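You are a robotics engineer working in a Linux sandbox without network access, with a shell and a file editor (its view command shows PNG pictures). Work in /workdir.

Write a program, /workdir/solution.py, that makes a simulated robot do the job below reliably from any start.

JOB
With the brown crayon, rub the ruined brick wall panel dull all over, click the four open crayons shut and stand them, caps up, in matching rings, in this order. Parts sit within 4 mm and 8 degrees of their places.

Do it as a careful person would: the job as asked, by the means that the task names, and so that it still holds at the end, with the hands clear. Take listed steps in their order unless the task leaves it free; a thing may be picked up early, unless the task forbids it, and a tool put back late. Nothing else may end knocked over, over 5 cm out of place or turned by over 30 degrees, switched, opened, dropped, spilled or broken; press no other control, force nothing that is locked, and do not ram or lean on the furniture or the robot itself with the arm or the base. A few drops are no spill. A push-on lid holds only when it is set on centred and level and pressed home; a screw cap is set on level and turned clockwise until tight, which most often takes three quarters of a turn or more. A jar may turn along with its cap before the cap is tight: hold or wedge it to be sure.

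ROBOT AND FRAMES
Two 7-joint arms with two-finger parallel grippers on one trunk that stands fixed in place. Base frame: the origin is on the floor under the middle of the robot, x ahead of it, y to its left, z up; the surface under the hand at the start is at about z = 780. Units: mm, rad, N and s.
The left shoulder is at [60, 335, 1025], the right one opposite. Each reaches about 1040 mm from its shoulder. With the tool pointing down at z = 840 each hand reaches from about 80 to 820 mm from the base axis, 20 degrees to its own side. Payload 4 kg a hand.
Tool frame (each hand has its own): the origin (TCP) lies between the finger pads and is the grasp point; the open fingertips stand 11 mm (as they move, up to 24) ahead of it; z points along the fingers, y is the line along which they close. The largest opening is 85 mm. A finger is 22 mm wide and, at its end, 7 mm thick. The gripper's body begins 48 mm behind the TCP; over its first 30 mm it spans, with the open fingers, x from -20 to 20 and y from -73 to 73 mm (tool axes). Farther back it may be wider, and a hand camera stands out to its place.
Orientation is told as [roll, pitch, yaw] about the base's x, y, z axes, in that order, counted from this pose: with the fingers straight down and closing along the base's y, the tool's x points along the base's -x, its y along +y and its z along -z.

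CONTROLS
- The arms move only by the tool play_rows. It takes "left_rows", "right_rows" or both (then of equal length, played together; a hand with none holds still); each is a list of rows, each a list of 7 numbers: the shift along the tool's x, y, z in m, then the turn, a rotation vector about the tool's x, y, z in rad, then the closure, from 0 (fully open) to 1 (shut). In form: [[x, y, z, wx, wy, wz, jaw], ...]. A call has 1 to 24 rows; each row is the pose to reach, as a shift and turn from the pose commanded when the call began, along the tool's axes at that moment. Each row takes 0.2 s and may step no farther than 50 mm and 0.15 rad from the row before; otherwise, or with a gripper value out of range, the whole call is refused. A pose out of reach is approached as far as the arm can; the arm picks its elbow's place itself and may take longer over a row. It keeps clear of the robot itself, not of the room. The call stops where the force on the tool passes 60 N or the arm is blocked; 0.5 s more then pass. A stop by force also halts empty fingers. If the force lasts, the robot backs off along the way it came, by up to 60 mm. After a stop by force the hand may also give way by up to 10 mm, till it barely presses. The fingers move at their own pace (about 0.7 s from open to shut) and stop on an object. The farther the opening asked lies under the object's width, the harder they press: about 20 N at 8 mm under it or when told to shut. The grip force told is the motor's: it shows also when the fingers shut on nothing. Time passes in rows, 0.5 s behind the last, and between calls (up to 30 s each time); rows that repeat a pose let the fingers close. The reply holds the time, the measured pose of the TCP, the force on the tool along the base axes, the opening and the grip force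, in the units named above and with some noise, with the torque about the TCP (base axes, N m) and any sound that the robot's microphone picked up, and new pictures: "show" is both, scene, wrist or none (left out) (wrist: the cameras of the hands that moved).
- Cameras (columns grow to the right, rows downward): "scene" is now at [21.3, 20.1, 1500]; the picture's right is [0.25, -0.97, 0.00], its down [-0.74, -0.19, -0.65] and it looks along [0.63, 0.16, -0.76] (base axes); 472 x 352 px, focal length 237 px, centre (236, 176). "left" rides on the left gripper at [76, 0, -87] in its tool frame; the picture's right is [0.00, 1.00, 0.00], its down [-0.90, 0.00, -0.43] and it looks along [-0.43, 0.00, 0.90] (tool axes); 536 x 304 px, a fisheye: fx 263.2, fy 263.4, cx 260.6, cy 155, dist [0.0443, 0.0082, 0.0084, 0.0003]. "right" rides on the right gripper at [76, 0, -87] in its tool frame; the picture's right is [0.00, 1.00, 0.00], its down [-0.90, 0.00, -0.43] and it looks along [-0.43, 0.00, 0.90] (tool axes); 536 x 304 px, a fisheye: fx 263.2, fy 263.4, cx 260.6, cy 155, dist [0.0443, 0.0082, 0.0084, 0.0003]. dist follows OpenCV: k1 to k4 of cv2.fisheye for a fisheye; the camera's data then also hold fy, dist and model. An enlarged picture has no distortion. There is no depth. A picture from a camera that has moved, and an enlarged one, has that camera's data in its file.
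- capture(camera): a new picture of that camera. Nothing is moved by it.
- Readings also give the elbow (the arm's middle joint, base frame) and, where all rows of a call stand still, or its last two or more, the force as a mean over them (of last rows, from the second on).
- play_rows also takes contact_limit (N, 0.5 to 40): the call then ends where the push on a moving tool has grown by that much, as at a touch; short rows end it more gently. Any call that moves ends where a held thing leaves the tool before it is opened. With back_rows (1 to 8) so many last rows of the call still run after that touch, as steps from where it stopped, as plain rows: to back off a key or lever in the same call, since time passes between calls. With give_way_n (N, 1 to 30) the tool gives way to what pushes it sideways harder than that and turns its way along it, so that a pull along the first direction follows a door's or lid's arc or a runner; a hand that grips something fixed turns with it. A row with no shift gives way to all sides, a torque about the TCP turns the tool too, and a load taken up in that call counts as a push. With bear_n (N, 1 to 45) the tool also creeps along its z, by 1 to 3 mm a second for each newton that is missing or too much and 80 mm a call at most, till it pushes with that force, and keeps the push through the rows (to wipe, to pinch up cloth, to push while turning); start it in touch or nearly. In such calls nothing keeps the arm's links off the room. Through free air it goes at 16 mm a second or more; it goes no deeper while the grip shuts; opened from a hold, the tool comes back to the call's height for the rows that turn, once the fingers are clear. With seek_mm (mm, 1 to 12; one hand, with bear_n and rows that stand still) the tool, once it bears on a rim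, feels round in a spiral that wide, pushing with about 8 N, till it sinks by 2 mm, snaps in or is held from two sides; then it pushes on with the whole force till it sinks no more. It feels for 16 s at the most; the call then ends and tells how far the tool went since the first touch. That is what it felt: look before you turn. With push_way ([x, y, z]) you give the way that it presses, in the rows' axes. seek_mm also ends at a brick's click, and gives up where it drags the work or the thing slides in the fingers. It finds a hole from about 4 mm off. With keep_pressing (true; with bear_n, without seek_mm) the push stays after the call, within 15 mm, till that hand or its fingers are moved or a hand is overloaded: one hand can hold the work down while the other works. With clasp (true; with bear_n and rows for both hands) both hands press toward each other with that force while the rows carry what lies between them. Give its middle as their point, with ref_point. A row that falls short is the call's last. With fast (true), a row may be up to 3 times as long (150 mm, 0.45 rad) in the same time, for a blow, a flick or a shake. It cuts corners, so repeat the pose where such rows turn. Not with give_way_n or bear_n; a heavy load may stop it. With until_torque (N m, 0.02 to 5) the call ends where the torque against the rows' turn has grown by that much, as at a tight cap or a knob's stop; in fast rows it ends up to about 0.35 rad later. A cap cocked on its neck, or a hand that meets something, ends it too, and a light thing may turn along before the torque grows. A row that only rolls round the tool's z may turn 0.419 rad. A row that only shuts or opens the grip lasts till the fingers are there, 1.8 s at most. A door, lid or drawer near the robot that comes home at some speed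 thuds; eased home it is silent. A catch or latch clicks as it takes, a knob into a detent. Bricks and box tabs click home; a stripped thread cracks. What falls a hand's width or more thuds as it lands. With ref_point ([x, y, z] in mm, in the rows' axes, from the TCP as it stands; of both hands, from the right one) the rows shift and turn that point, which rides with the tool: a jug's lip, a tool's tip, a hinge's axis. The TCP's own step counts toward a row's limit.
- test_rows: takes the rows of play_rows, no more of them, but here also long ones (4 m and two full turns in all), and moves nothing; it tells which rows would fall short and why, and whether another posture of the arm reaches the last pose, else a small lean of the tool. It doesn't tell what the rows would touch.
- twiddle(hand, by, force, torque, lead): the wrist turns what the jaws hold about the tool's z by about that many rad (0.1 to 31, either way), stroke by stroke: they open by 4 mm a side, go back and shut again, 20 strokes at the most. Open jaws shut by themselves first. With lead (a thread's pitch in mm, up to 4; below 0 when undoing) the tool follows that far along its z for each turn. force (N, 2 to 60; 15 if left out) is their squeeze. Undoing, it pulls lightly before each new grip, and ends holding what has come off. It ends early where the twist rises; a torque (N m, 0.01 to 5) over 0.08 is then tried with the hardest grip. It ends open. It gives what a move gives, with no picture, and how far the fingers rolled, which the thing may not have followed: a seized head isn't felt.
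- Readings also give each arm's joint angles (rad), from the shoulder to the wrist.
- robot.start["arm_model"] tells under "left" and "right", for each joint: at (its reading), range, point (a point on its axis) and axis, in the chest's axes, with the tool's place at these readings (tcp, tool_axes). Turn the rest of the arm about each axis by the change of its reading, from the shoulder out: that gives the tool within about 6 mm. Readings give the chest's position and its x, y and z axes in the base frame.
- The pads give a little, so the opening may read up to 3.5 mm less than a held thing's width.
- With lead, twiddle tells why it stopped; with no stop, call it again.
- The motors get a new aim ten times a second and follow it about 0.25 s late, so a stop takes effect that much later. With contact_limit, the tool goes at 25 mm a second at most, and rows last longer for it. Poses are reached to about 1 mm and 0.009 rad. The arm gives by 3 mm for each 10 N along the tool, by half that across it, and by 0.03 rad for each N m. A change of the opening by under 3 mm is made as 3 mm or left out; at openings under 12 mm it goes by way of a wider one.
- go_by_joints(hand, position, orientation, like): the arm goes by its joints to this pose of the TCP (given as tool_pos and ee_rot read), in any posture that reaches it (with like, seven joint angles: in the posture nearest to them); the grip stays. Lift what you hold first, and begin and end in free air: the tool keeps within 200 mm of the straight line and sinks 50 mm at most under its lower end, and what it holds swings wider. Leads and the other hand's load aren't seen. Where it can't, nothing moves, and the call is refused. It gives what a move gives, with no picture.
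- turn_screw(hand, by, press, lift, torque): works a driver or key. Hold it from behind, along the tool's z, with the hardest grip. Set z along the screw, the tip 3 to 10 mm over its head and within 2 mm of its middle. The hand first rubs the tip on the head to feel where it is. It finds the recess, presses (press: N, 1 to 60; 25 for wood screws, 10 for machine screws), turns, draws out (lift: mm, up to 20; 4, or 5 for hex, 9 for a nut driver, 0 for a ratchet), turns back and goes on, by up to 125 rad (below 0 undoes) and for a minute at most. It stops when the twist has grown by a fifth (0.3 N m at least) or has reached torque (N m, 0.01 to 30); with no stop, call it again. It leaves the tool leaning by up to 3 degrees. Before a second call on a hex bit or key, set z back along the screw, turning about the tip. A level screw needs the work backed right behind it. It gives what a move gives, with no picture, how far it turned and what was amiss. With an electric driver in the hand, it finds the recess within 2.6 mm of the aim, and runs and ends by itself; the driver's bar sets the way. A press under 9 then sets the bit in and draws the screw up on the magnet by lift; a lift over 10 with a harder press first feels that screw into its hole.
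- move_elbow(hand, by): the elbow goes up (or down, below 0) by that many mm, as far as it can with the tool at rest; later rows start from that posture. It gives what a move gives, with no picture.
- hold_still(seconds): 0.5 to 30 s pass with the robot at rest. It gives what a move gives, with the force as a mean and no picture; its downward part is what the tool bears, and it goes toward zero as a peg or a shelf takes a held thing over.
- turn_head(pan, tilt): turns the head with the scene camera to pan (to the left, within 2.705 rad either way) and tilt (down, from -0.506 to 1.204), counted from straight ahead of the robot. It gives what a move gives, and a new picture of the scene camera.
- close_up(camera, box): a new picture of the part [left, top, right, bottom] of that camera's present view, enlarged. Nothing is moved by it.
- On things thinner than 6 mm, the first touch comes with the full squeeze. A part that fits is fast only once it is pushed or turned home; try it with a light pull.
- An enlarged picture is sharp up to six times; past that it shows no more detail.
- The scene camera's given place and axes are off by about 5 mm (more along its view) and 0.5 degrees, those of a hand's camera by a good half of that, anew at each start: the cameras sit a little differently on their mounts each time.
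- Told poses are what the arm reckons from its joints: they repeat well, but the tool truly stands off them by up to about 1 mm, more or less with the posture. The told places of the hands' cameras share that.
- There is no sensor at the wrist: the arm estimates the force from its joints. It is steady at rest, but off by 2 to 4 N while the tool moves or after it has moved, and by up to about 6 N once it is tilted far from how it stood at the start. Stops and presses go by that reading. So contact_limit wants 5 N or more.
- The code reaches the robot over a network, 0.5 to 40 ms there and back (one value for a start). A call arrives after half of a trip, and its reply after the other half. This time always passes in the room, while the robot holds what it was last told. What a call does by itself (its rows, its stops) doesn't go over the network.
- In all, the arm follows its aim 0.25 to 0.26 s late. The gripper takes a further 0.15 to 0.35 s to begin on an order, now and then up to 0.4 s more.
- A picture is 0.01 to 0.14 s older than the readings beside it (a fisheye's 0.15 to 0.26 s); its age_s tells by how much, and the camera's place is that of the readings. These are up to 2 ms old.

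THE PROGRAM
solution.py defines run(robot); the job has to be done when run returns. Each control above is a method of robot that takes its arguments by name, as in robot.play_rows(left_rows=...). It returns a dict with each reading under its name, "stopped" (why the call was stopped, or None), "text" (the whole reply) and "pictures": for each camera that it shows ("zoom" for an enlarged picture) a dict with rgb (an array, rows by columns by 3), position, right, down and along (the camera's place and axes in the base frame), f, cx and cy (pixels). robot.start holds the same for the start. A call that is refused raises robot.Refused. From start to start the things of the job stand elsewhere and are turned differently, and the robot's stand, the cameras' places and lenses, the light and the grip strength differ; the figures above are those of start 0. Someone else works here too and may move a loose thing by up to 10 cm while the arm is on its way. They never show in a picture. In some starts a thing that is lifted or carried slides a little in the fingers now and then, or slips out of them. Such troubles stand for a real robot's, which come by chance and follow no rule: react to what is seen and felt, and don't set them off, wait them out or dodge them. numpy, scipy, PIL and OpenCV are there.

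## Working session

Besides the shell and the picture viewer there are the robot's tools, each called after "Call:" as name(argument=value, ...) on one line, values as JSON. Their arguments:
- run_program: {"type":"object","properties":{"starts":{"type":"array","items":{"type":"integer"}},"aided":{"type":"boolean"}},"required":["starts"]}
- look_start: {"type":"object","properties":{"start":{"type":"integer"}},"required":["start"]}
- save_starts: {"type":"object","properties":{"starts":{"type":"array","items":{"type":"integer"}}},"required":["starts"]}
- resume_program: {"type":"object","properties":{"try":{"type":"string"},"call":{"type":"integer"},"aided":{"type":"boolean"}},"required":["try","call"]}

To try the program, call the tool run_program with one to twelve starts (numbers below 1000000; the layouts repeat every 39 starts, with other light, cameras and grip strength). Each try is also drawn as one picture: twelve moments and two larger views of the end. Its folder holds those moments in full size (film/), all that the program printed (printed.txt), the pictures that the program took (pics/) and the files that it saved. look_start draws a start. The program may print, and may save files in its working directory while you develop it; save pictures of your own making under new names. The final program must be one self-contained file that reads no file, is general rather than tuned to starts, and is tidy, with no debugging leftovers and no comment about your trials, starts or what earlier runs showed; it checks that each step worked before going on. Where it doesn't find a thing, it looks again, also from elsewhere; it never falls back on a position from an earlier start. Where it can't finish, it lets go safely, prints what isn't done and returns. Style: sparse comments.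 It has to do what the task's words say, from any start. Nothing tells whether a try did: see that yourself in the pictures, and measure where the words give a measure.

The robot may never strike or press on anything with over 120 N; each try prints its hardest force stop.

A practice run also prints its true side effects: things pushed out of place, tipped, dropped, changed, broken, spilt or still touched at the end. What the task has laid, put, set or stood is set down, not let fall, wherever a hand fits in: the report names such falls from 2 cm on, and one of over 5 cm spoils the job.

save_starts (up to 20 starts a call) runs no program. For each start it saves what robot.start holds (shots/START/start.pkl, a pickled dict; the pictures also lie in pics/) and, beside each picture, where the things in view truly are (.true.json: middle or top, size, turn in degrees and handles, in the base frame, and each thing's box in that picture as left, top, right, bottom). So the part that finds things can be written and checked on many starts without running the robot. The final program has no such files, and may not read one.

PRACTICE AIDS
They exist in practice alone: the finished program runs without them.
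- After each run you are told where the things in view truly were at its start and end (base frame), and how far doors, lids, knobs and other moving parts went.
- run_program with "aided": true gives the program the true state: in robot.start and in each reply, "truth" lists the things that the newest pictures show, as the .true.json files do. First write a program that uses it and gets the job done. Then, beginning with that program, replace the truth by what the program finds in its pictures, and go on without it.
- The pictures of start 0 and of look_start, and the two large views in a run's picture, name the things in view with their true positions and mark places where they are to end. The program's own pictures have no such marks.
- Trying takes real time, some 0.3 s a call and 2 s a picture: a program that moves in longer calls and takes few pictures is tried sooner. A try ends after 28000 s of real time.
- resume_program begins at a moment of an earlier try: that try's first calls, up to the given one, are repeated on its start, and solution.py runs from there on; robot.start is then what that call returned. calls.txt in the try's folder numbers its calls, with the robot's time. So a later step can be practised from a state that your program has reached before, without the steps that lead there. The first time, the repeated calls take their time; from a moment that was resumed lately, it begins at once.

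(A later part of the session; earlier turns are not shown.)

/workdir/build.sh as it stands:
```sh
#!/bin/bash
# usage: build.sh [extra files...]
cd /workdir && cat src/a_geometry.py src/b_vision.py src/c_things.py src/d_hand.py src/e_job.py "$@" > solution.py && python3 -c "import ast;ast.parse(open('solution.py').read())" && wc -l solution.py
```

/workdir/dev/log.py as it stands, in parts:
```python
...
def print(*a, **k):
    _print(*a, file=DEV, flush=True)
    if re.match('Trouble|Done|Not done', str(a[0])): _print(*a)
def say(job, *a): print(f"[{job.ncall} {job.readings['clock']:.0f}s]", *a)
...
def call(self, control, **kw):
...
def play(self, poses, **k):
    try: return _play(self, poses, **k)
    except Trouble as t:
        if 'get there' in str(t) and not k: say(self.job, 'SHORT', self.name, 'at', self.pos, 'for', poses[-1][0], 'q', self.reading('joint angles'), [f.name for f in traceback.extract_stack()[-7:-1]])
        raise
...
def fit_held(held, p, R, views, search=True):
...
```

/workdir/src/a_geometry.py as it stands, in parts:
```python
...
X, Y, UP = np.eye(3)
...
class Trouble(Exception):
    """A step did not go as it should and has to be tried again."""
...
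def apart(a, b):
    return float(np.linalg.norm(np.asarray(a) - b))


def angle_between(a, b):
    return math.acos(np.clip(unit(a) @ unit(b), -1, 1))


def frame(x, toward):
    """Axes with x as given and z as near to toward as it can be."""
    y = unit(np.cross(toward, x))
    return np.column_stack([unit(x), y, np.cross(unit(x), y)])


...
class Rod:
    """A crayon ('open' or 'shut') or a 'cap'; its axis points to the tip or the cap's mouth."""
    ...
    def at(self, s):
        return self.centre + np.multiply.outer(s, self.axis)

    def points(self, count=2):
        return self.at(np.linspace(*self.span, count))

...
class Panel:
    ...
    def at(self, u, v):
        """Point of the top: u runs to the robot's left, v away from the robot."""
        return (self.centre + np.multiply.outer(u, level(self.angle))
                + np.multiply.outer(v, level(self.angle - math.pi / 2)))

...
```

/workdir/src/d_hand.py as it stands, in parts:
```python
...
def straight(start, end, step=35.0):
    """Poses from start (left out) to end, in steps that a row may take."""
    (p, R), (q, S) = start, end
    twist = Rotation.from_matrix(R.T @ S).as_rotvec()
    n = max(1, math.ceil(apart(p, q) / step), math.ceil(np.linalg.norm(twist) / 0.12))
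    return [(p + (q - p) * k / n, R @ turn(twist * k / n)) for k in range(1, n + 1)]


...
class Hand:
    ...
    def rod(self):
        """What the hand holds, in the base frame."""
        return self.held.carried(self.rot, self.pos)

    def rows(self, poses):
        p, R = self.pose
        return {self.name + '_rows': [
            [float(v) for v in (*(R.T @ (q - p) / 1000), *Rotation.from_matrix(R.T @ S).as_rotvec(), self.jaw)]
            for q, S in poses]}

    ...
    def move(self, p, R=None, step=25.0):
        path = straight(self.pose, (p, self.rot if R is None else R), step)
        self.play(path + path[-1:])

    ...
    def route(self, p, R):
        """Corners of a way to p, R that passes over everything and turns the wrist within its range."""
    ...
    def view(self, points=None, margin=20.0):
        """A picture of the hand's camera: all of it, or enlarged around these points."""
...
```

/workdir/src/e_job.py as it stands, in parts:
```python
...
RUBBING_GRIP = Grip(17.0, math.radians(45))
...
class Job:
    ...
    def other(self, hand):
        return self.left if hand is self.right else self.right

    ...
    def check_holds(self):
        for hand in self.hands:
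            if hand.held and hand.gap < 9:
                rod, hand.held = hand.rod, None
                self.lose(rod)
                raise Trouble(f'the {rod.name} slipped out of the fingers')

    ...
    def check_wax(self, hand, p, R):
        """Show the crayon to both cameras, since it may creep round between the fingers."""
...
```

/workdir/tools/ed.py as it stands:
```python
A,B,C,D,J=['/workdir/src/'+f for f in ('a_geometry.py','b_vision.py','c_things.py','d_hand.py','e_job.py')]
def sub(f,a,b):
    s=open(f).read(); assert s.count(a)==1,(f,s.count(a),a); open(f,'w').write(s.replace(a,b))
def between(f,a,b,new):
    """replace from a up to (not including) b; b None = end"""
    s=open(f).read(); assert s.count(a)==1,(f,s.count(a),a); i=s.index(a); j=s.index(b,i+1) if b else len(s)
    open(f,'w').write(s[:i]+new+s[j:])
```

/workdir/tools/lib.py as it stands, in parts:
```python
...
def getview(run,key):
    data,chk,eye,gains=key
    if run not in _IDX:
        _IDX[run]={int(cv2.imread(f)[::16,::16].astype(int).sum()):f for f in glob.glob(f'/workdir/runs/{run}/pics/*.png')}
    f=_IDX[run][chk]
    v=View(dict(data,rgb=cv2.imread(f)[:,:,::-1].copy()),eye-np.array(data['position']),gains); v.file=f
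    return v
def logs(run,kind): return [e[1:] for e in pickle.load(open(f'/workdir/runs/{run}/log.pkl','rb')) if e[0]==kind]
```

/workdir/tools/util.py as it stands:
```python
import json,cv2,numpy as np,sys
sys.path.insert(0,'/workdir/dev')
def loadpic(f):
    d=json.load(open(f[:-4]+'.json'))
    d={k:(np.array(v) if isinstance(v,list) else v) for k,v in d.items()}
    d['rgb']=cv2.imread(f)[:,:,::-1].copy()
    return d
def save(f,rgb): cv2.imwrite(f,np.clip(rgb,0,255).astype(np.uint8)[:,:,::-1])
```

```bash
cd /workdir; for r in runs/031_*; do echo $r; grep "held brown crayon n2\|calib\|bear\|Trouble\|idle\|took\|stays" $r/dev.txt | cut -c1-190; done; cat > /tmp/v.py <<'EOF'
exec(open('/workdir/tools/lib.py').read())
ims=[]
for run in sorted(d.split('/')[-1] for d in glob.glob('/workdir/runs/031_*')):
    L=[e for e in logs(run,'held') if len(e[3])==2]
    for h,p,R,ks,search,true,n in [L[0],L[3],L[-1]]:
        for k in ks:
            v=getview(run,k); im=cv2.resize(cv2.imread(v.file),(260,260),interpolation=cv2.INTER_AREA); ims.append(im)
cv2.imwrite('/workdir/view/m.png',np.vstack([np.hstack(ims[i:i+6]) for i in range(0,len(ims),6)]))
EOF
python3 /tmp/v.py
```

```text
runs/031_start103
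[3 10s] calib left [-3.1  1.6 -0.2] q [ 0.1  0.3 -0.6  2.2  0.3  0.7  2.1]
[9 23s] calib right [-2.2  0.4  5.1] q [ 0.4  0.3 -0.3  2.2  0.1  0.7  2.2]
[53 119s] took right brown crayon roll 0.0 gap 14.4 24.2 [-19.5  -0.    7.3] [7.1 0.  7.1] q [-0.5  1.1 -1.1  2.  -1.  -0.4  2. ]
[63 139s] stays True [715.8 -42.1 793. ] 75.7 err [1.8 3.9]
[69 148s] idle 0.425
[72 149s]    held brown crayon n2 sc 0.82 prior-true [-2.2  1.6  0.6  0.   0.1] fit-true [-2.2  0.3  0.7  1.2  0. ] 28.0
[88 208s]   bear 817.0/16 855.9/4 855.7/4 855.8/5 855.8/3 855.9/4 855.9/4 855.8/5 855.6/6 855.7/3 855.7/4 855.6/5 855.5/4 855.6/4 855.7/4
[90 209s] stays True [715.6 -45.1 793. ] 76.2 err [1.6 0.9]
[93 211s]    held brown crayon n2 sc 0.86 prior-true [-2.6  1.3  0.2  3.  -0.3] fit-true [-1.8  0.4  0.2  0.5 -0.4] 27.9
[109 270s]   bear 857.1/4 857.1/2 857.1/4 856.9/3 857.0/3 856.8/4 857.0/5 856.9/3 856.9/3 856.8/4 856.8/4 856.8/4 856.7/4 856.8/4
[111 271s] stays True [715.8 -45.2 793. ] 76.3 err [0.8 0.8]
[114 272s]    held brown crayon n2 sc 0.77 prior-true [-2.7  0.5  0.4  5.   0.6] fit-true [-2.3 -1.3  0.6  2.5 -0.2] 27.9
[130 331s]   bear 856.8/4 856.5/5 856.9/4 856.8/3 856.7/5 857.0/4 856.6/4 856.6/6 856.7/6 856.6/4 856.6/4 856.7/4 856.8/4 856.5/4
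[132 332s] stays True [715.8 -45.7 793. ] 76.3 err [0.8 0.3]
[135 334s]    held brown crayon n2 sc 0.82 prior-true [-2.9  1.2  0.9  5.4  0.1] fit-true [-2.2 -0.   0.9  0.6 -0.3] 27.9
[160 380s] took left brown crayon roll 0.0 gap 14.4 23.8 [-18.5  -0.    7.1] [ 7.1 -0.   7.1] q [ 0.2  1.1 -0.7  1.3  0.2  1.5  2.3]
[170 399s] stays True [714.8 -45.8 793. ] 75.7 err [0.8 0.2]
[176 408s] idle -1.6750000000000003
[179 409s]    held brown crayon n2 sc 0.80 prior-true [ 0.  -0.9  0.6  0.1  0. ] fit-true [-0.8 -0.5  1.1 -0.2 -0.2] 27.9
[195 469s]   bear 817.7/15 855.1/2 854.8/4 855.2/4 855.0/3 854.7/2 854.9/4 855.2/4 854.9/1 855.0/0 854.8/3 854.9/3 855.2/4 855.1/0 854.6/2
[197 470s] stays True [714.7 -45.5 793. ] 75.8 err [-0.3 -0.5]
[200 471s]    held brown crayon n2 sc 0.76 prior-true [ 0.2 -0.3  0.4  0.7 -0.1] fit-true [-0.4  0.2  0.8 -0.9 -0.4] 27.8
[216 531s]   bear 852.9/0 852.8/2 852.9/3 853.4/-0 852.8/2 852.8/1 853.0/2 852.6/4 852.8/3 852.9/3 852.7/2 852.7/1 852.7/2 852.6/3
[218 532s] stays True [714.9 -45.6 793. ] 75.8 err [-0.1 -0.6]
[221 534s]    held brown crayon n2 sc 0.72 prior-true [2.3 0.4 0.3 0.7 0.4] fit-true [-0.3  1.1  0.5 -1.1 -0.1] 27.8
[237 593s]   bear 852.8/1 852.6/1 852.7/3 852.6/3 852.6/3 852.5/2 852.5/2 852.3/2 852.4/3 852.5/3 852.5/2 852.3/3 852.2/2 852.3/2
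[239 594s] stays True [714.9 -45.6 793. ] 75.9 err [-0.1 -0.6]
[242 596s]    held brown crayon n2 sc 0.67 prior-true [2.6 0.1 0.7 0.4 0.2] fit-true [ 0.1  0.6  0.9 -0.8 -0.1] 27.8
runs/031_start104
[3 8s] calib left [-1.  -1.1 -4.5] q [ 0.2  0.3 -0.5  2.2  0.2  0.7  2.1]
[9 20s] calib right [ 5.9  1.3 -9.1] q [-0.1  0.4 -1.   2.2  0.5  0.8  1.8]
[45 93s] took right brown crayon roll 0.0 gap 14.5 39.2 [-18.5  -0.    6.8] [7.1 0.  7.1] q [-0.4  0.9 -0.9  2.2 -0.2 -0.3  1. ]
[55 112s] stays True [665.5 -41.4 793. ] 75.6 err [1.5 4.6]
[61 122s] idle 0.175
[64 123s]    held brown crayon n2 sc 0.52 prior-true [ 0.5 -0.6  0.6 -0.  -0.2] fit-true [ 0.1  0.6  0.6  0.8 -0.1] 28.0
[80 182s]   bear 816.7/15 854.2/4 854.4/4 854.3/3 854.5/3 854.4/2 854.2/3 854.2/3 854.4/2 854.2/6 854.2/4 854.1/4 854.2/7 854.0/2 854.1/3
[82 183s] stays True [664.9 -45.4 793. ] 76.1 err [0.9 0.6]
[85 185s]    held brown crayon n2 sc 0.45 prior-true [ 0.6 -1.5  0.2 -0.1 -0.6] fit-true [0.3 0.1 0.3 0.4 0.1] 28.0
[101 245s]   bear 853.9/4 854.0/4 854.0/4 853.8/5 854.2/5 854.0/3 854.1/5 854.0/2 853.9/3 853.7/4 854.1/4 854.1/4 853.8/4 854.0/4
[103 246s] stays True [665.  -45.7 793. ] 76.0 err [1.  0.3]
[106 247s]    held brown crayon n2 sc 0.65 prior-true [ 1.3 -0.6  1.1  0.7 -0.1] fit-true [ 0.5 -0.6  1.2  2.8  0.3] 27.8
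[122 307s]   bear 854.3/4 854.0/4 854.1/2 854.1/4 854.0/4 854.2/0 854.1/4 854.0/5 854.3/5 854.1/4 854.0/4 854.2/5 854.1/5 854.5/2
[124 308s] stays True [664.9 -45.8 793. ] 76.0 err [-0.1  0.2]
[127 310s]    held brown crayon n2 sc 0.57 prior-true [ 1.  -1.   0.2  0.9 -0.1] fit-true [ 0.6 -0.1  0.3  0.9  0. ] 27.8
[153 358s] took left brown crayon roll 0.0 gap 14.5 38.6 [-18.8   0.    6.8] [ 7.1 -0.   7.1] q [ 0.2  1.1 -0.6  1.3  0.1  1.5  2.4]
[163 378s] stays True [661.9 -43.5 793. ] 75.8 err [-2.1  1.5]
[169 386s] idle -1.775
[172 387s]    held brown crayon n2 sc 0.76 prior-true [-1.3 -0.1  0.8 -0.2  0.5] fit-true [-1.3 -1.5  0.8  0.1  0.3] 27.8
[188 447s]   bear 816.3/16 855.0/1 855.2/-0 855.3/2 855.3/2 855.1/3 855.1/2 855.1/1 855.0/1 855.6/2 855.0/2 855.1/2 855.0/2 855.1/2 855.0/5
[190 448s] stays True [661.8 -44.  793. ] 75.9 err [-2.2  1. ]
[193 450s]    held brown crayon n2 sc 0.74 prior-true [-0.6 -0.   0.5  0.2  0. ] fit-true [-0.9 -1.5  0.5 -0.6 -0.1] 27.8
[209 509s]   bear 855.0/1 854.9/2 855.2/2 854.9/1 855.0/2 855.0/0 855.1/2 855.1/2 855.3/1 854.9/2 855.2/2 855.3/1 854.9/3 855.2/1
[211 510s] stays True [662. -44. 793.] 76.0 err [-2.  1.]
[214 512s]    held brown crayon n2 sc 0.72 prior-true [-0.4 -0.9  0.7  0.1  0.2] fit-true [ 0.3 -0.   0.7 -4.2 -0. ] 27.8
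[230 571s]   bear 855.0/0 855.0/2 854.9/2 855.1/1 855.2/2 854.9/0 854.9/3 855.3/1 854.9/4 855.1/2 855.2/3 855.3/0 855.1/3 854.9/3
[232 572s] stays True [661.9 -43.9 793. ] 76.0 err [-2.1  1.1]
[235 574s]    held brown crayon n2 sc 0.77 prior-true [-1.2 -0.3 -0.1  0.3 -0. ] fit-true [-0.7 -0.6  0.1 -2.7  0.2] 27.7
runs/031_start108
[3 8s] calib left [-0.  -1.7 -5.4] q [ 0.2  0.3 -0.5  2.2  0.2  0.7  2.1]
[9 20s] calib right [-2.6  0.3  0.8] q [ 0.1  0.3 -0.7  2.2  0.3  0.7  2. ]
[46 95s] took right brown crayon roll 0.0 gap 14.4 22.2 [-19.    0.    7.4] [ 7.1 -0.   7. ] q [-0.5  1.  -1.   2.2 -0.5 -0.4  1.4]
[56 114s] stays True [664.7 -41.4 793. ] 75.4 err [0.7 3.6]
[62 123s] idle 2.375
[65 124s]    held brown crayon n2 sc 0.81 prior-true [-0.  -0.5 -0.4  0.1  0.3] fit-true [-0.1 -0.6 -0.3 -0.6  0. ] 28.0
[81 184s]   bear 816.9/16 855.1/6 855.1/5 855.0/7 854.9/8 855.1/8 854.9/4 854.9/4 854.5/7 854.7/5 854.3/7 854.4/8 854.1/7 854.2/7 853.9/5
[83 185s] stays True [664.1 -45.2 793. ] 75.9 err [ 0.1 -0.2]
[86 187s]    held brown crayon n2 sc 0.83 prior-true [ 0.5  0.2 -0.1  3.1 -0.6] fit-true [-0.6 -0.2 -0.4 -0.6 -0.2] 27.9
[102 246s]   bear 853.8/5 854.0/6 854.0/4 854.0/7 853.7/5 853.7/7 853.6/4 853.5/5 853.6/6 853.3/10 853.1/6 853.1/6 853.3/6 853.1/5
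[104 247s] stays True [664.6 -44.8 793. ] 75.9 err [0.6 1.2]
[107 249s]    held brown crayon n2 sc 0.74 prior-true [ 0.9  0.3 -0.2 12.1 -0.1] fit-true [-0.7 -0.8 -0.3  1.3 -0.3] 27.9
Trouble: the crayon gave way on the panel.
[113 269s]   bear 852.9/6 852.7/7 851.6/6 848.4/2
[138 310s] took right brown crayon roll 0.0 gap 14.4 21.7 [-18.4  -0.    7.2] [ 7.1 -0.   7.1] q [-0.1  1.1 -0.9  1.4  0.3  1.5  2.3]
[148 330s] stays True [664.1 -45.1 793. ] 76.0 err [ 0.1 -0.1]
[154 338s] idle 0.9500000000000001
[157 340s]    held brown crayon n2 sc 0.76 prior-true [ 0.4 -0.8  0.4 -0.   0.4] fit-true [-0.   0.1  0.5 -1.8  0.2] 27.9
[173 399s]   bear 816.9/15 854.6/5 854.7/4 854.8/3 854.8/4 854.7/5 854.7/4 854.6/3 854.6/5 854.6/5 854.7/6 854.4/6 854.3/4 854.4/6 854.4/4
[175 400s] stays True [664.3 -45.1 793. ] 75.8 err [ 0.3 -0.1]
[178 402s]    held brown crayon n2 sc 0.76 prior-true [ 0.3 -0.1 -0.4  0.4  0.6] fit-true [-0.4  1.2 -0.5 -2.3 -0.3] 27.9
[203 448s] took left brown crayon roll 0.0 gap 14.4 21.7 [-18.1  -0.    7.2] [ 7.1 -0.   7.1] q [ 0.2  1.1 -0.6  1.3  0.1  1.5  2.4]
[213 468s] stays True [663.7 -44.7 793. ] 75.4 err [-0.3  0.3]
[219 477s] idle -2.3
[222 478s]    held brown crayon n2 sc 0.76 prior-true [-0.7 -0.5  0.1 -0.   0.6] fit-true [-0.2  0.3  0.  -1.6  0.3] 27.9
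[238 538s]   bear 817.0/16 856.0/2 856.3/1 855.9/2 856.2/1 856.0/2 856.0/-0 855.8/2 855.7/-0 855.6/1 855.4/-1 855.6/-1 855.2/0 855.5/1 855.4/1
[240 538s] stays True [663.2 -44.9 793. ] 75.8 err [-0.8  0.1]
[243 540s]    held brown crayon n2 sc 0.74 prior-true [-0.5 -0.8  0.7  0.7  0.3] fit-true [-0.3  1.   0.4 -2.6  0. ] 27.8
[259 600s]   bear 855.3/3 855.2/2 855.2/2 855.0/0 855.1/1 854.8/2 855.0/3 855.0/0 855.0/1 855.2/-2 854.8/1 854.8/1 854.7/1 855.0/0
[261 601s] stays True [663.5 -44.8 793. ] 75.7 err [-0.5  0.2]
[264 602s]    held brown crayon n2 sc 0.79 prior-true [ 0.5 -0.4  0.4  1.2  0.4] fit-true [-0.   1.5  0.5 -3.6 -0. ] 27.8
[280 662s]   bear 854.8/2 854.8/3 854.8/2 854.7/-1 854.7/1 854.6/0 854.8/2 854.6/0 854.9/1 854.7/2 854.5/3 854.6/1 854.7/1 854.5/1
[282 663s] stays True [663.6 -44.8 793. ] 75.6 err [-0.4  0.2]
[285 664s]    held brown crayon n2 sc 0.76 prior-true [ 1.   0.1 -0.1  1.6 -0.4] fit-true [ 0.5  1.9 -0.  -3.8 -0.1] 27.8
runs/031_start109
[3 8s] calib left [ 5.1  3.  -0.1] q [ 0.1  0.3 -0.6  2.2  0.3  0.7  2. ]
[9 21s] calib right [ 0.1  2.1 -2.9] q [ 0.3  0.3 -0.4  2.2  0.2  0.7  2.2]
[45 94s] took right brown crayon roll 0.0 gap 14.3 39.8 [-19.   -0.    7.2] [ 7.1 -0.   7. ] q [-0.6  1.1 -1.2  2.2 -0.8 -0.5  1.8]
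[55 113s] stays True [664.3 -43.8 793. ] 75.4 err [0.3 2.2]
[61 122s] idle -1.375
[64 123s]    held brown crayon n2 sc 0.64 prior-true [-5.7 -1.8  0.9  2.   0. ] fit-true [-2.3 -1.2  1.   1.9 -0.6] 28.0
[82 184s]   bear 816.9/15 860.3/0 860.1/4 860.2/3 859.9/1 860.0/5 860.1/1 860.1/4 860.0/4 859.9/2 859.8/2 859.9/2 860.0/1 860.0/3 860.0/1
[84 185s] stays True [663.8 -46.7 793. ] 75.7 err [-0.2 -0.7]
[87 186s]    held brown crayon n2 sc 0.41 prior-true [-5.  -1.8  0.2  3.   0.1] fit-true [-1.6 -1.4  0.   2.5 -0.1] 27.9
[105 247s]   bear 859.7/3 860.1/3 859.8/2 859.7/2 859.7/3 859.7/2 859.8/2 859.7/1 859.9/2 859.6/1 859.7/2 859.6/3 859.6/2 859.7/2
[107 248s] stays True [663.9 -46.8 793. ] 75.6 err [-0.1 -0.8]
[110 249s]    held brown crayon n2 sc 0.48 prior-true [-5.1 -2.2  0.2  3.3  0.9] fit-true [-1.9 -1.8  0.   1.7 -0.1] 27.9
[126 308s]   bear 859.4/1 859.4/2 859.6/3 859.4/3 859.9/1 859.1/2 859.6/2 859.5/2 859.5/1 859.5/3 859.4/1 859.3/2 859.4/2 859.1/4
[128 309s] stays True [663.9 -46.8 793. ] 75.7 err [-0.1 -0.8]
[131 311s]    held brown crayon n2 sc 0.48 prior-true [-4.9 -2.3  1.2  3.5  1. ] fit-true [-1.8 -1.9  0.8  1.6  0.1] 27.8
[156 356s] took left brown crayon roll 0.0 gap 14.3 39.8 [-18.4   0.    6.7] [ 7.1 -0.   7.1] q [ 0.2  1.1 -0.7  1.3  0.2  1.6  2.3]
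[166 376s] stays True [664. -45. 793.] 75.9 err [0. 1.]
[172 385s] idle 0.12499999999999999
[175 386s]    held brown crayon n2 sc 0.45 prior-true [ 0.2 -0.4 -0.8 -0.1  0.7] fit-true [ 0.3  0.8 -0.4 -1.4  0.2] 27.8
[191 445s]   bear 817.3/16 854.6/3 854.5/4 854.9/4 854.7/3 854.8/4 854.9/3 854.8/4 854.9/4 854.8/2 855.0/3 854.7/3 854.9/5 854.8/6 854.7/4
[193 446s] stays True [664.  -44.8 793. ] 75.9 err [-0.   1.2]
[196 448s]    held brown crayon n2 sc 0.38 prior-true [-0.5 -0.8 -0.8  0.4  0.3] fit-true [-0.3  0.6 -0.4 -2.  -0.1] 27.8
[212 507s]   bear 854.6/4 854.7/4 854.7/3 855.0/3 854.9/4 854.5/3 854.6/3 854.8/3 854.8/4 854.7/2 854.8/4 854.6/3 854.8/2 854.8/5
[214 508s] stays True [664.1 -44.8 793. ] 75.9 err [0.1 1.2]
[217 510s]    held brown crayon n2 sc 0.63 prior-true [-2.1 -0.4 -0.2 -0.1  0.1] fit-true [-0.9 -0.4  0.4 -1.3  0.1] 27.7
[233 569s]   bear 858.3/3 858.1/4 857.9/4 858.2/2 858.2/2 858.1/4 858.2/3 858.2/4 858.2/3 858.3/4 858.0/3 858.2/2 858.3/4 858.1/2
[235 570s] stays True [664.  -44.6 793. ] 76.1 err [-1.   1.4]
[238 571s]    held brown crayon n2 sc 0.60 prior-true [-3.6  0.2 -0.7  0.1  0.1] fit-true [-0.1  0.3 -0.3 -0.8 -0.3] 27.7
```

View /workdir/view/m.png

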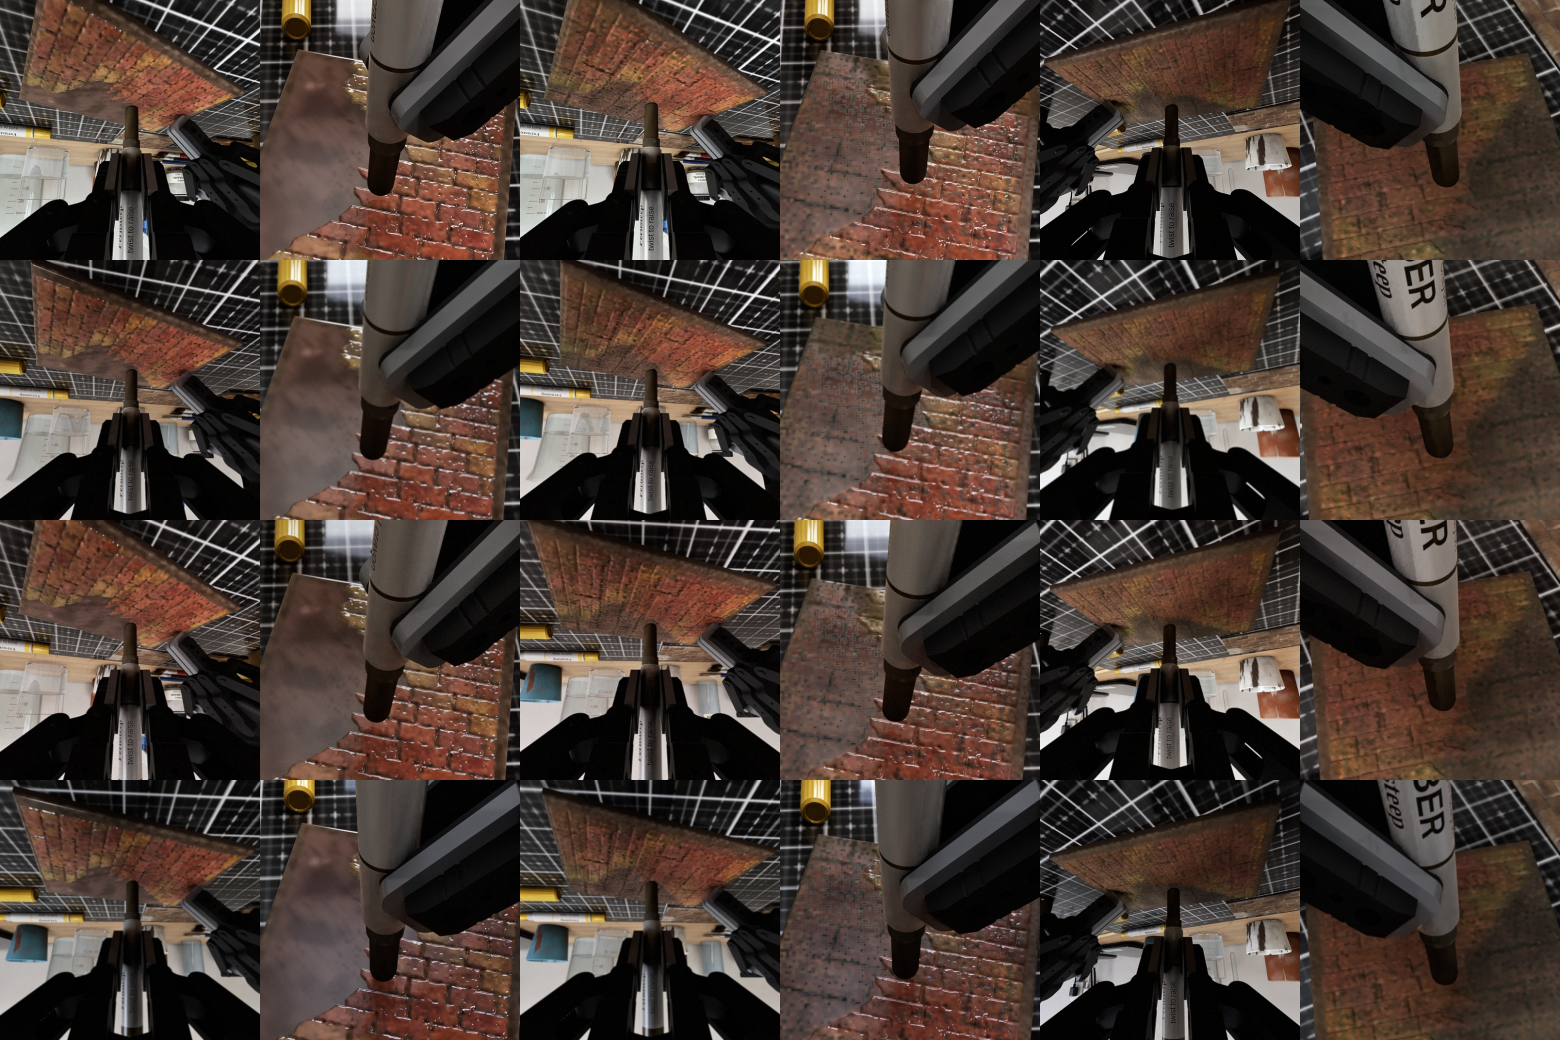

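```bash
cd /workdir && cat > /tmp/e.py <<'EOF'
exec(open('/workdir/tools/ed.py').read())
between(J,"    def check_wax(self","    # ------------------------------------------------------------ capping",'''    def check_wax(self, hand, p, R):
        """Show the crayon to both cameras, since it may creep round between the fingers."""
        hand.move(p, R)
        views = [hand.view(hand.rod.points(), 22), self.other(hand).view(hand.rod.at(np.array([25.0, 70.0])), 22)]
        score, seen = fit_held(hand.held, *hand.pose, views)
        if score > 0.25 and apart(seen.points()[1], hand.held.points()[1]) > 3.5:
            hand.held = seen
        if abs(angle_between(hand.held.axis, X) - RUBBING_GRIP.slant) > 0.15:
            raise Trouble('the brown crayon has turned in the fingers')

''')
EOF
python3 /tmp/e.py; cat > /tmp/v.py <<'EOF'
exec(open('/workdir/tools/lib.py').read())
for run in sorted(d.split('/')[-1] for d in glob.glob('/workdir/runs/031_*')):
    L=[e for e in logs(run,'held') if len(e[3])==2]
    for h,p,R,ks,search,true,n in L:
        if not true: continue
        sc,f=fit_held(Rod(**h),p,R,[getview(run,k) for k in ks]); T=Rod(**true); H=Rod(**h)
        M=frame(T.axis,UP).T
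        print(run[-3:],n,f'{sc:.2f}','tip prior',M@(H.points()[1]-T.points()[1]),'fit',M@(f.points()[1]-T.points()[1]),'moved %.1f'%apart(f.points()[1],H.points()[1]),'ang %.1f true %.1f'%tuple(57.3*(angle_between(r.axis,X)-math.pi/4) for r in (f,T)))
EOF
python3 /tmp/v.py
```

```text
103 72 0.82 tip prior [-2.15  0.68  1.56] fit [-2.24  0.74  1.47] moved 0.1 ang 1.1 true -0.1
103 93 0.86 tip prior [-2.71  0.03  4.11] fit [-1.78 -0.1   0.92] moved 3.3 ang -2.6 true -3.1
103 114 0.77 tip prior [-2.91  0.9   5.14] fit [-2.32  0.45  1.1 ] moved 4.1 ang -2.5 true -5.1
103 135 0.82 tip prior [-3.14  1.02  6.22] fit [-2.17  0.62  0.56] moved 5.8 ang -4.9 true -5.5
103 179 0.80 tip prior [ 0.01  0.59 -0.81] fit [-0.8   0.89 -0.61] moved 0.9 ang -0.3 true -0.1
103 200 0.76 tip prior [0.16 0.3  0.3 ] fit [-0.43  0.43 -0.63] moved 1.1 ang -1.6 true -0.7
103 221 0.72 tip prior [2.26 0.64 1.  ] fit [-0.36  0.38  0.13] moved 2.8 ang -1.8 true -0.7
103 242 0.67 tip prior [2.64 0.92 0.5 ] fit [ 0.05  0.85 -0.01] moved 2.6 ang -1.2 true -0.5
104 64 0.52 tip prior [ 0.53  0.39 -0.68] fit [0.14 0.53 1.35] moved 2.1 ang 0.8 true 0.0
104 85 0.45 tip prior [ 0.59 -0.43 -1.52] fit [0.27 0.36 0.42] moved 2.1 ang 0.4 true 0.0
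104 106 0.65 tip prior [1.26 0.98 0.04] fit [0.44 1.48 1.79] moved 2.0 ang 2.0 true -0.8
104 127 0.57 tip prior [ 1.02  0.08 -0.24] fit [0.62 0.3  0.69] moved 1.0 ang 0.0 true -0.9
104 172 0.76 tip prior [-1.31  1.26 -0.27] fit [-1.29  1.15 -1.46] moved 1.2 ang 0.3 true 0.2
104 193 0.74 tip prior [-0.64  0.55  0.17] fit [-0.87  0.37 -2.03] moved 2.2 ang -0.8 true -0.2
104 214 0.72 tip prior [-0.4   0.86 -0.81] fit [ 0.15  0.65 -3.78] moved 3.0 ang -4.3 true -0.1
104 235 0.77 tip prior [-1.17 -0.09 -0.01] fit [-0.76  0.31 -3.1 ] moved 3.1 ang -3.1 true -0.3
108 65 0.81 tip prior [-0.04 -0.13 -0.39] fit [-0.15 -0.27 -1.15] moved 0.8 ang -0.9 true -0.3
108 86 0.83 tip prior [ 0.4  -0.66  2.93] fit [-0.62 -0.57 -0.67] moved 3.7 ang -3.8 true -3.3
108 107 0.74 tip prior [-0.23 -0.31 10.67] fit [-0.74 -0.57  0.32] moved 10.4 ang -11.0 true -12.3
108 157 0.76 tip prior [ 0.44  0.75 -0.85] fit [-0.06  0.73 -1.47] moved 0.8 ang -1.8 true 0.0
108 178 0.76 tip prior [0.3  0.15 0.25] fit [-0.4  -0.74 -0.88] moved 1.6 ang -2.7 true -0.4
108 222 0.76 tip prior [-0.72  0.62 -0.54] fit [-0.2   0.36 -1.21] moved 0.9 ang -1.7 true -0.0
108 243 0.74 tip prior [-0.47  0.96 -0.2 ] fit [-0.34  0.42 -1.39] moved 1.3 ang -3.3 true -0.7
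108 264 0.79 tip prior [0.52 0.76 0.62] fit [-0.13  0.48 -1.69] moved 2.4 ang -4.8 true -1.2
108 285 0.76 tip prior [ 0.96 -0.45  1.56] fit [ 0.4  -0.14 -1.48] moved 3.1 ang -5.4 true -1.6
109 64 0.64 tip prior [-5.72  0.89  0.18] fit [-2.3   0.41  0.62] moved 3.5 ang -0.3 true -2.2
109 87 0.41 tip prior [-5.08  0.22  1.15] fit [-1.65 -0.1   1.06] moved 3.5 ang -0.7 true -3.2
109 110 0.48 tip prior [-5.25  1.02  1.08] fit [-1.92 -0.11 -0.11] moved 3.7 ang -1.8 true -3.5
109 131 0.48 tip prior [-5.02  2.    1.15] fit [-1.86  0.88 -0.32] moved 3.7 ang -2.1 true -3.7
109 175 0.45 tip prior [ 0.19 -0.13 -0.47] fit [ 0.24 -0.18 -0.5 ] moved 0.1 ang -1.2 true 0.2
109 196 0.38 tip prior [-0.51 -0.55 -0.49] fit [-0.35 -0.46 -1.16] moved 0.7 ang -2.3 true -0.3
109 217 0.63 tip prior [-2.11 -0.11 -0.55] fit [-0.9   0.54 -1.66] moved 1.8 ang -1.1 true 0.2
109 238 0.60 tip prior [-3.58 -0.64  0.3 ] fit [-0.07 -0.55 -0.47] moved 3.6 ang -0.8 true 0.0
```

```bash
cd /workdir && cat > dev/drop.py <<'EOF'


def tweak(job):
    rng = np.random.default_rng(int(np.asarray(job.robot.start['pictures']['left']['rgb'], np.int64).sum()) % 2 ** 31)
    picks = set(rng.choice(np.arange(1, 26), 2, replace=False).tolist())
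    print('picks', picks)
    count = Counter()
    _travel = Hand.travel
    def travel(self, p, R):
        count['n'] += bool(self.held)
        if self.held and count['n'] in picks:
            up, *over, down = self.route(p, R)
            path = straight(self.pose, up, 20.0) + [up]
            for pose in over:
                path += straight(path[-1], pose)
            self.play(path[:rng.integers(1, len(path) + 1)])
            say(job, 'DROP', self.name, self.held.name, self.held.kind, self.rod.centre, self.rod.axis, sys._getframe(1).f_code.co_name)
            for jaw in (0.7, 1.0):
                self.jaw = jaw
                job.call('play_rows', **self.rows([self.pose] * 2))
            job.check_holds()
        _travel(self, p, R)
    Hand.travel = travel
EOF
./build.sh dev/log.py dev/drop.py
```

```text
1725 solution.py
```

Call:
run_program(starts=[110,111,112,113,114,115,116,117,118,119,120,121], aided=true)

```text
start 110: the program ran to its end; ended at 1437 s after 786 calls; force stops 0; side effects: none; picture: runs/032_start110/film.png
truly, at the start (base frame, mm): brown crayon middle [529.0, -104.0, 794.0], turned -128.0 degrees; ruined brick wall panel middle [664.0, -45.0, 790.0], turned -104.0 degrees; crayon stand middle [660.0, 195.0, 810.0], turned -90.0 degrees; red crayon middle [555.0, 165.0, 794.0], turned 0.0 degrees; green crayon middle [500.0, 165.0, 794.0], turned 0.0 degrees; yellow crayon middle [775.0, -170.0, 794.0], turned 0.0 degrees; red crayon cap middle [630.0, 90.0, 794.0], turned 90.0 degrees; brown crayon cap middle [630.0, -190.0, 806.0], turned -90.0 degrees; green crayon cap middle [515.0, 40.0, 794.0], turned 90.0 degrees; yellow crayon cap middle [700.0, -160.0, 794.0], turned 90.0 degrees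; brown crayon twist knob middle [497.0, -144.0, 794.0], turned to 1260.0 degrees (shut 0.0, open 1260.0); wet paste panel middle [520.0, -325.0, 782.0], turned -96.0 degrees; brown crayon stick middle [563.0, -62.0, 794.0], slid to 28.0 (shut 0.0, open 28.0); powdered panel middle [700.0, -330.0, 782.0], turned -82.0 degrees; green crayon twist knob middle [500.0, 217.0, 794.0], turned to 630.0 degrees (shut 0.0, open 1260.0); green crayon stick middle [500.0, 126.0, 794.0], slid to 14.0 (shut 0.0, open 28.0)
truly, at the end (base frame, mm): brown crayon middle [635.0, 171.0, 856.0], turned 110.0 degrees; ruined brick wall panel middle [664.0, -45.0, 790.0], turned -104.0 degrees; crayon stand middle [660.0, 195.0, 810.0], turned -90.0 degrees; red crayon middle [635.0, 220.0, 856.0], turned 95.0 degrees; green crayon middle [685.0, 220.0, 856.0], turned 93.0 degrees; yellow crayon middle [685.0, 169.0, 856.0], turned 95.0 degrees; red crayon cap middle [635.0, 220.0, 911.0], turned -106.0 degrees; brown crayon cap middle [635.0, 171.0, 911.0], turned 143.0 degrees; green crayon cap middle [685.0, 220.0, 911.0], turned -106.0 degrees; yellow crayon cap middle [685.0, 169.0, 911.0], turned -103.0 degrees; wet paste panel middle [520.0, -325.0, 782.0], turned -96.0 degrees; heat tool switch middle [595.0, -541.0, 840.0], slid to 0.0 (shut 0.0, open 14.0); heat tool middle [599.0, -524.0, 807.0], turned -102.0 degrees; red crayon stick middle [635.0, 220.0, 895.0], slid to 14.0 (shut 0.0, open 28.0); glazed brick panel middle [525.0, 330.0, 782.0], turned -85.0 degrees; brown crayon stick middle [635.0, 171.0, 909.0], slid to 27.7 (shut 0.0, open 28.0)
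truly, parts that move: brown crayon twist knob turns from 0 (shut) to 1260 (open) degrees: 1260 at the start, 1248.7 to 1260 on the way, 1248.7 at the end; brown crayon stick slides from 0 (shut) to 28 (open) mm: 28 at the start, 27.7 to 28 on the way, 27.7 at the end; green crayon twist knob turns from 0 (shut) to 1260 (open) degrees: 630 at the start, 630 to 630 on the way, 630 at the end; green crayon stick slides from 0 (shut) to 28 (open) mm: 14 at the start, 14 to 14 on the way, 14 at the end; heat tool switch slides from 0 (shut) to 14 (open) mm: 0 at the start, 0 to 0 on the way, 0 at the end; red crayon stick slides from 0 (shut) to 28 (open) mm: 14 at the start, 14 to 14 on the way, 14 at the end; red crayon twist knob turns from 0 (shut) to 1260 (open) degrees: 630 at the start, 630 to 630 on the way, 630 at the end; yellow crayon twist knob turns from 0 (shut) to 1260 (open) degrees: 630 at the start, 630 to 630 on the way, 630 at the end
Trouble: the brown crayon slipped out of the fingers.
Trouble: the brown crayon slipped out of the fingers.
Done.

start 111: the program ran to its end; ended at 1416 s after 783 calls; force stops 0; side effects: none; picture: runs/032_start111/film.png
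truly, at the start (base frame, mm): brown crayon middle [530.0, -103.0, 794.0], turned -128.0 degrees; ruined brick wall panel middle [664.0, -45.0, 790.0], turned -104.0 degrees; crayon stand middle [660.0, 195.0, 810.0], turned -90.0 degrees; red crayon middle [555.0, 165.0, 794.0], turned 0.0 degrees; green crayon middle [500.0, 165.0, 794.0], turned 0.0 degrees; yellow crayon middle [775.0, -170.0, 794.0], turned 0.0 degrees; red crayon cap middle [630.0, 90.0, 794.0], turned 90.0 degrees; brown crayon cap middle [630.0, -190.0, 806.0], turned -90.0 degrees; green crayon cap middle [515.0, 40.0, 794.0], turned 90.0 degrees; yellow crayon cap middle [700.0, -160.0, 794.0], turned 90.0 degrees; green crayon stick middle [500.0, 126.0, 794.0], slid to 14.0 (shut 0.0, open 28.0); green crayon twist knob middle [500.0, 217.0, 794.0], turned to 630.0 degrees (shut 0.0, open 1260.0); red crayon stick middle [555.0, 126.0, 794.0], slid to 14.0 (shut 0.0, open 28.0); brown crayon twist knob middle [497.0, -144.0, 794.0], turned to 1260.0 degrees (shut 0.0, open 1260.0); red crayon twist knob middle [555.0, 217.0, 794.0], turned to 630.0 degrees (shut 0.0, open 1260.0); wet paste panel middle [520.0, -325.0, 782.0], turned -96.0 degrees
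truly, at the end (base frame, mm): brown crayon middle [635.0, 170.0, 856.0], turned 11.0 degrees; ruined brick wall panel middle [664.0, -45.0, 790.0], turned -104.0 degrees; crayon stand middle [660.0, 195.0, 810.0], turned -90.0 degrees; red crayon middle [636.0, 220.0, 856.0], turned 94.0 degrees; green crayon middle [685.0, 219.0, 856.0], turned 91.0 degrees; yellow crayon middle [685.0, 170.0, 856.0], turned 65.0 degrees; red crayon cap middle [636.0, 220.0, 911.0], turned -107.0 degrees; brown crayon cap middle [635.0, 170.0, 911.0], turned 47.0 degrees; green crayon cap middle [685.0, 219.0, 911.0], turned -105.0 degrees; yellow crayon cap middle [685.0, 170.0, 911.0], turned -105.0 degrees; wet paste panel middle [520.0, -325.0, 782.0], turned -96.0 degrees; heat tool switch middle [596.0, -541.0, 840.0], slid to 0.0 (shut 0.0, open 14.0); heat tool middle [599.0, -524.0, 807.0], turned -102.0 degrees; red crayon stick middle [636.0, 220.0, 895.0], slid to 14.0 (shut 0.0, open 28.0); glazed brick panel middle [525.0, 330.0, 782.0], turned -85.0 degrees; blank grey board middle [515.0, 480.0, 781.0], turned -93.0 degrees
truly, parts that move: green crayon stick slides from 0 (shut) to 28 (open) mm: 14 at the start, 14 to 14 on the way, 14 at the end; green crayon twist knob turns from 0 (shut) to 1260 (open) degrees: 630 at the start, 630 to 630 on the way, 630 at the end; red crayon stick slides from 0 (shut) to 28 (open) mm: 14 at the start, 14 to 14 on the way, 14 at the end; brown crayon twist knob turns from 0 (shut) to 1260 (open) degrees: 1260 at the start, 1246.4 to 1260 on the way, 1246.4 at the end; red crayon twist knob turns from 0 (shut) to 1260 (open) degrees: 630 at the start, 630 to 630 on the way, 630 at the end; brown crayon stick slides from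 0 (shut) to 28 (open) mm: 28 at the start, 27.7 to 28 on the way, 27.7 at the end; yellow crayon twist knob turns from 0 (shut) to 1260 (open) degrees: 630 at the start, 630 to 630 on the way, 630 at the end; yellow crayon stick slides from 0 (shut) to 28 (open) mm: 14 at the start, 14 to 14 on the way, 14 at the end
Trouble: the brown crayon slipped out of the fingers.
Trouble: the green crayon slipped out of the fingers.
Done.

start 112: the program ran to its end; ended at 1403 s after 771 calls; force stops 0; side effects: none; picture: runs/032_start112/film.png
truly, at the start (base frame, mm): brown crayon middle [530.0, -103.0, 794.0], turned -128.0 degrees; ruined brick wall panel middle [664.0, -45.0, 790.0], turned -104.0 degrees; crayon stand middle [660.0, 195.0, 810.0], turned -90.0 degrees; red crayon middle [555.0, 165.0, 794.0], turned 0.0 degrees; green crayon middle [500.0, 165.0, 794.0], turned 0.0 degrees; yellow crayon middle [775.0, -170.0, 794.0], turned 0.0 degrees; red crayon cap middle [630.0, 90.0, 794.0], turned 90.0 degrees; brown crayon cap middle [630.0, -190.0, 806.0], turned -90.0 degrees; green crayon cap middle [515.0, 40.0, 794.0], turned 90.0 degrees; yellow crayon cap middle [700.0, -160.0, 794.0], turned 90.0 degrees; green crayon stick middle [500.0, 126.0, 794.0], slid to 14.0 (shut 0.0, open 28.0); green crayon twist knob middle [500.0, 217.0, 794.0], turned to 630.0 degrees (shut 0.0, open 1260.0); red crayon stick middle [555.0, 126.0, 794.0], slid to 14.0 (shut 0.0, open 28.0); red crayon twist knob middle [555.0, 217.0, 794.0], turned to 630.0 degrees (shut 0.0, open 1260.0); glazed brick panel middle [525.0, 330.0, 782.0], turned -85.0 degrees; backing board middle [620.0, 345.0, 781.0], turned -94.0 degrees
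truly, at the end (base frame, mm): brown crayon middle [635.0, 171.0, 856.0], turned 12.0 degrees; ruined brick wall panel middle [664.0, -45.0, 790.0], turned -104.0 degrees; crayon stand middle [660.0, 196.0, 810.0], turned -90.0 degrees; red crayon middle [635.0, 221.0, 856.0], turned 96.0 degrees; green crayon middle [685.0, 221.0, 856.0], turned 95.0 degrees; yellow crayon middle [685.0, 171.0, 856.0], turned 97.0 degrees; red crayon cap middle [635.0, 221.0, 911.0], turned -106.0 degrees; brown crayon cap middle [635.0, 171.0, 911.0], turned 47.0 degrees; green crayon cap middle [685.0, 221.0, 911.0], turned -106.0 degrees; yellow crayon cap middle [685.0, 171.0, 911.0], turned -108.0 degrees; wet paste panel middle [520.0, -325.0, 782.0], turned -96.0 degrees; heat tool switch middle [596.0, -541.0, 840.0], slid to 0.0 (shut 0.0, open 14.0); red crayon stick middle [635.0, 221.0, 895.0], slid to 14.0 (shut 0.0, open 28.0); heat tool middle [599.0, -524.0, 807.0], turned -102.0 degrees; glazed brick panel middle [525.0, 330.0, 782.0], turned -85.0 degrees; brown crayon stick middle [635.0, 171.0, 909.0], slid to 27.8 (shut 0.0, open 28.0)
truly, parts that move: green crayon stick slides from 0 (shut) to 28 (open) mm: 14 at the start, 14 to 14 on the way, 14 at the end; green crayon twist knob turns from 0 (shut) to 1260 (open) degrees: 630 at the start, 630 to 630 on the way, 630 at the end; red crayon stick slides from 0 (shut) to 28 (open) mm: 14 at the start, 14 to 14 on the way, 14 at the end; red crayon twist knob turns from 0 (shut) to 1260 (open) degrees: 630 at the start, 630 to 630 on the way, 630 at the end; brown crayon twist knob turns from 0 (shut) to 1260 (open) degrees: 1260 at the start, 1250 to 1260 on the way, 1250.2 at the end; brown crayon stick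 slides from 0 (shut) to 28 (open) mm: 28 at the start, 27.8 to 28 on the way, 27.8 at the end; yellow crayon twist knob turns from 0 (shut) to 1260 (open) degrees: 630 at the start, 630 to 630 on the way, 630 at the end; yellow crayon stick slides from 0 (shut) to 28 (open) mm: 14 at the start, 14 to 14 on the way, 14 at the end
Trouble: the yellow cap slipped out of the fingers.
Trouble: the yellow cap slipped out of the fingers.
Done.

start 113: the program ran to its end; ended at 1464 s after 800 calls; force stops 0; side effects: none; picture: runs/032_start113/film.png
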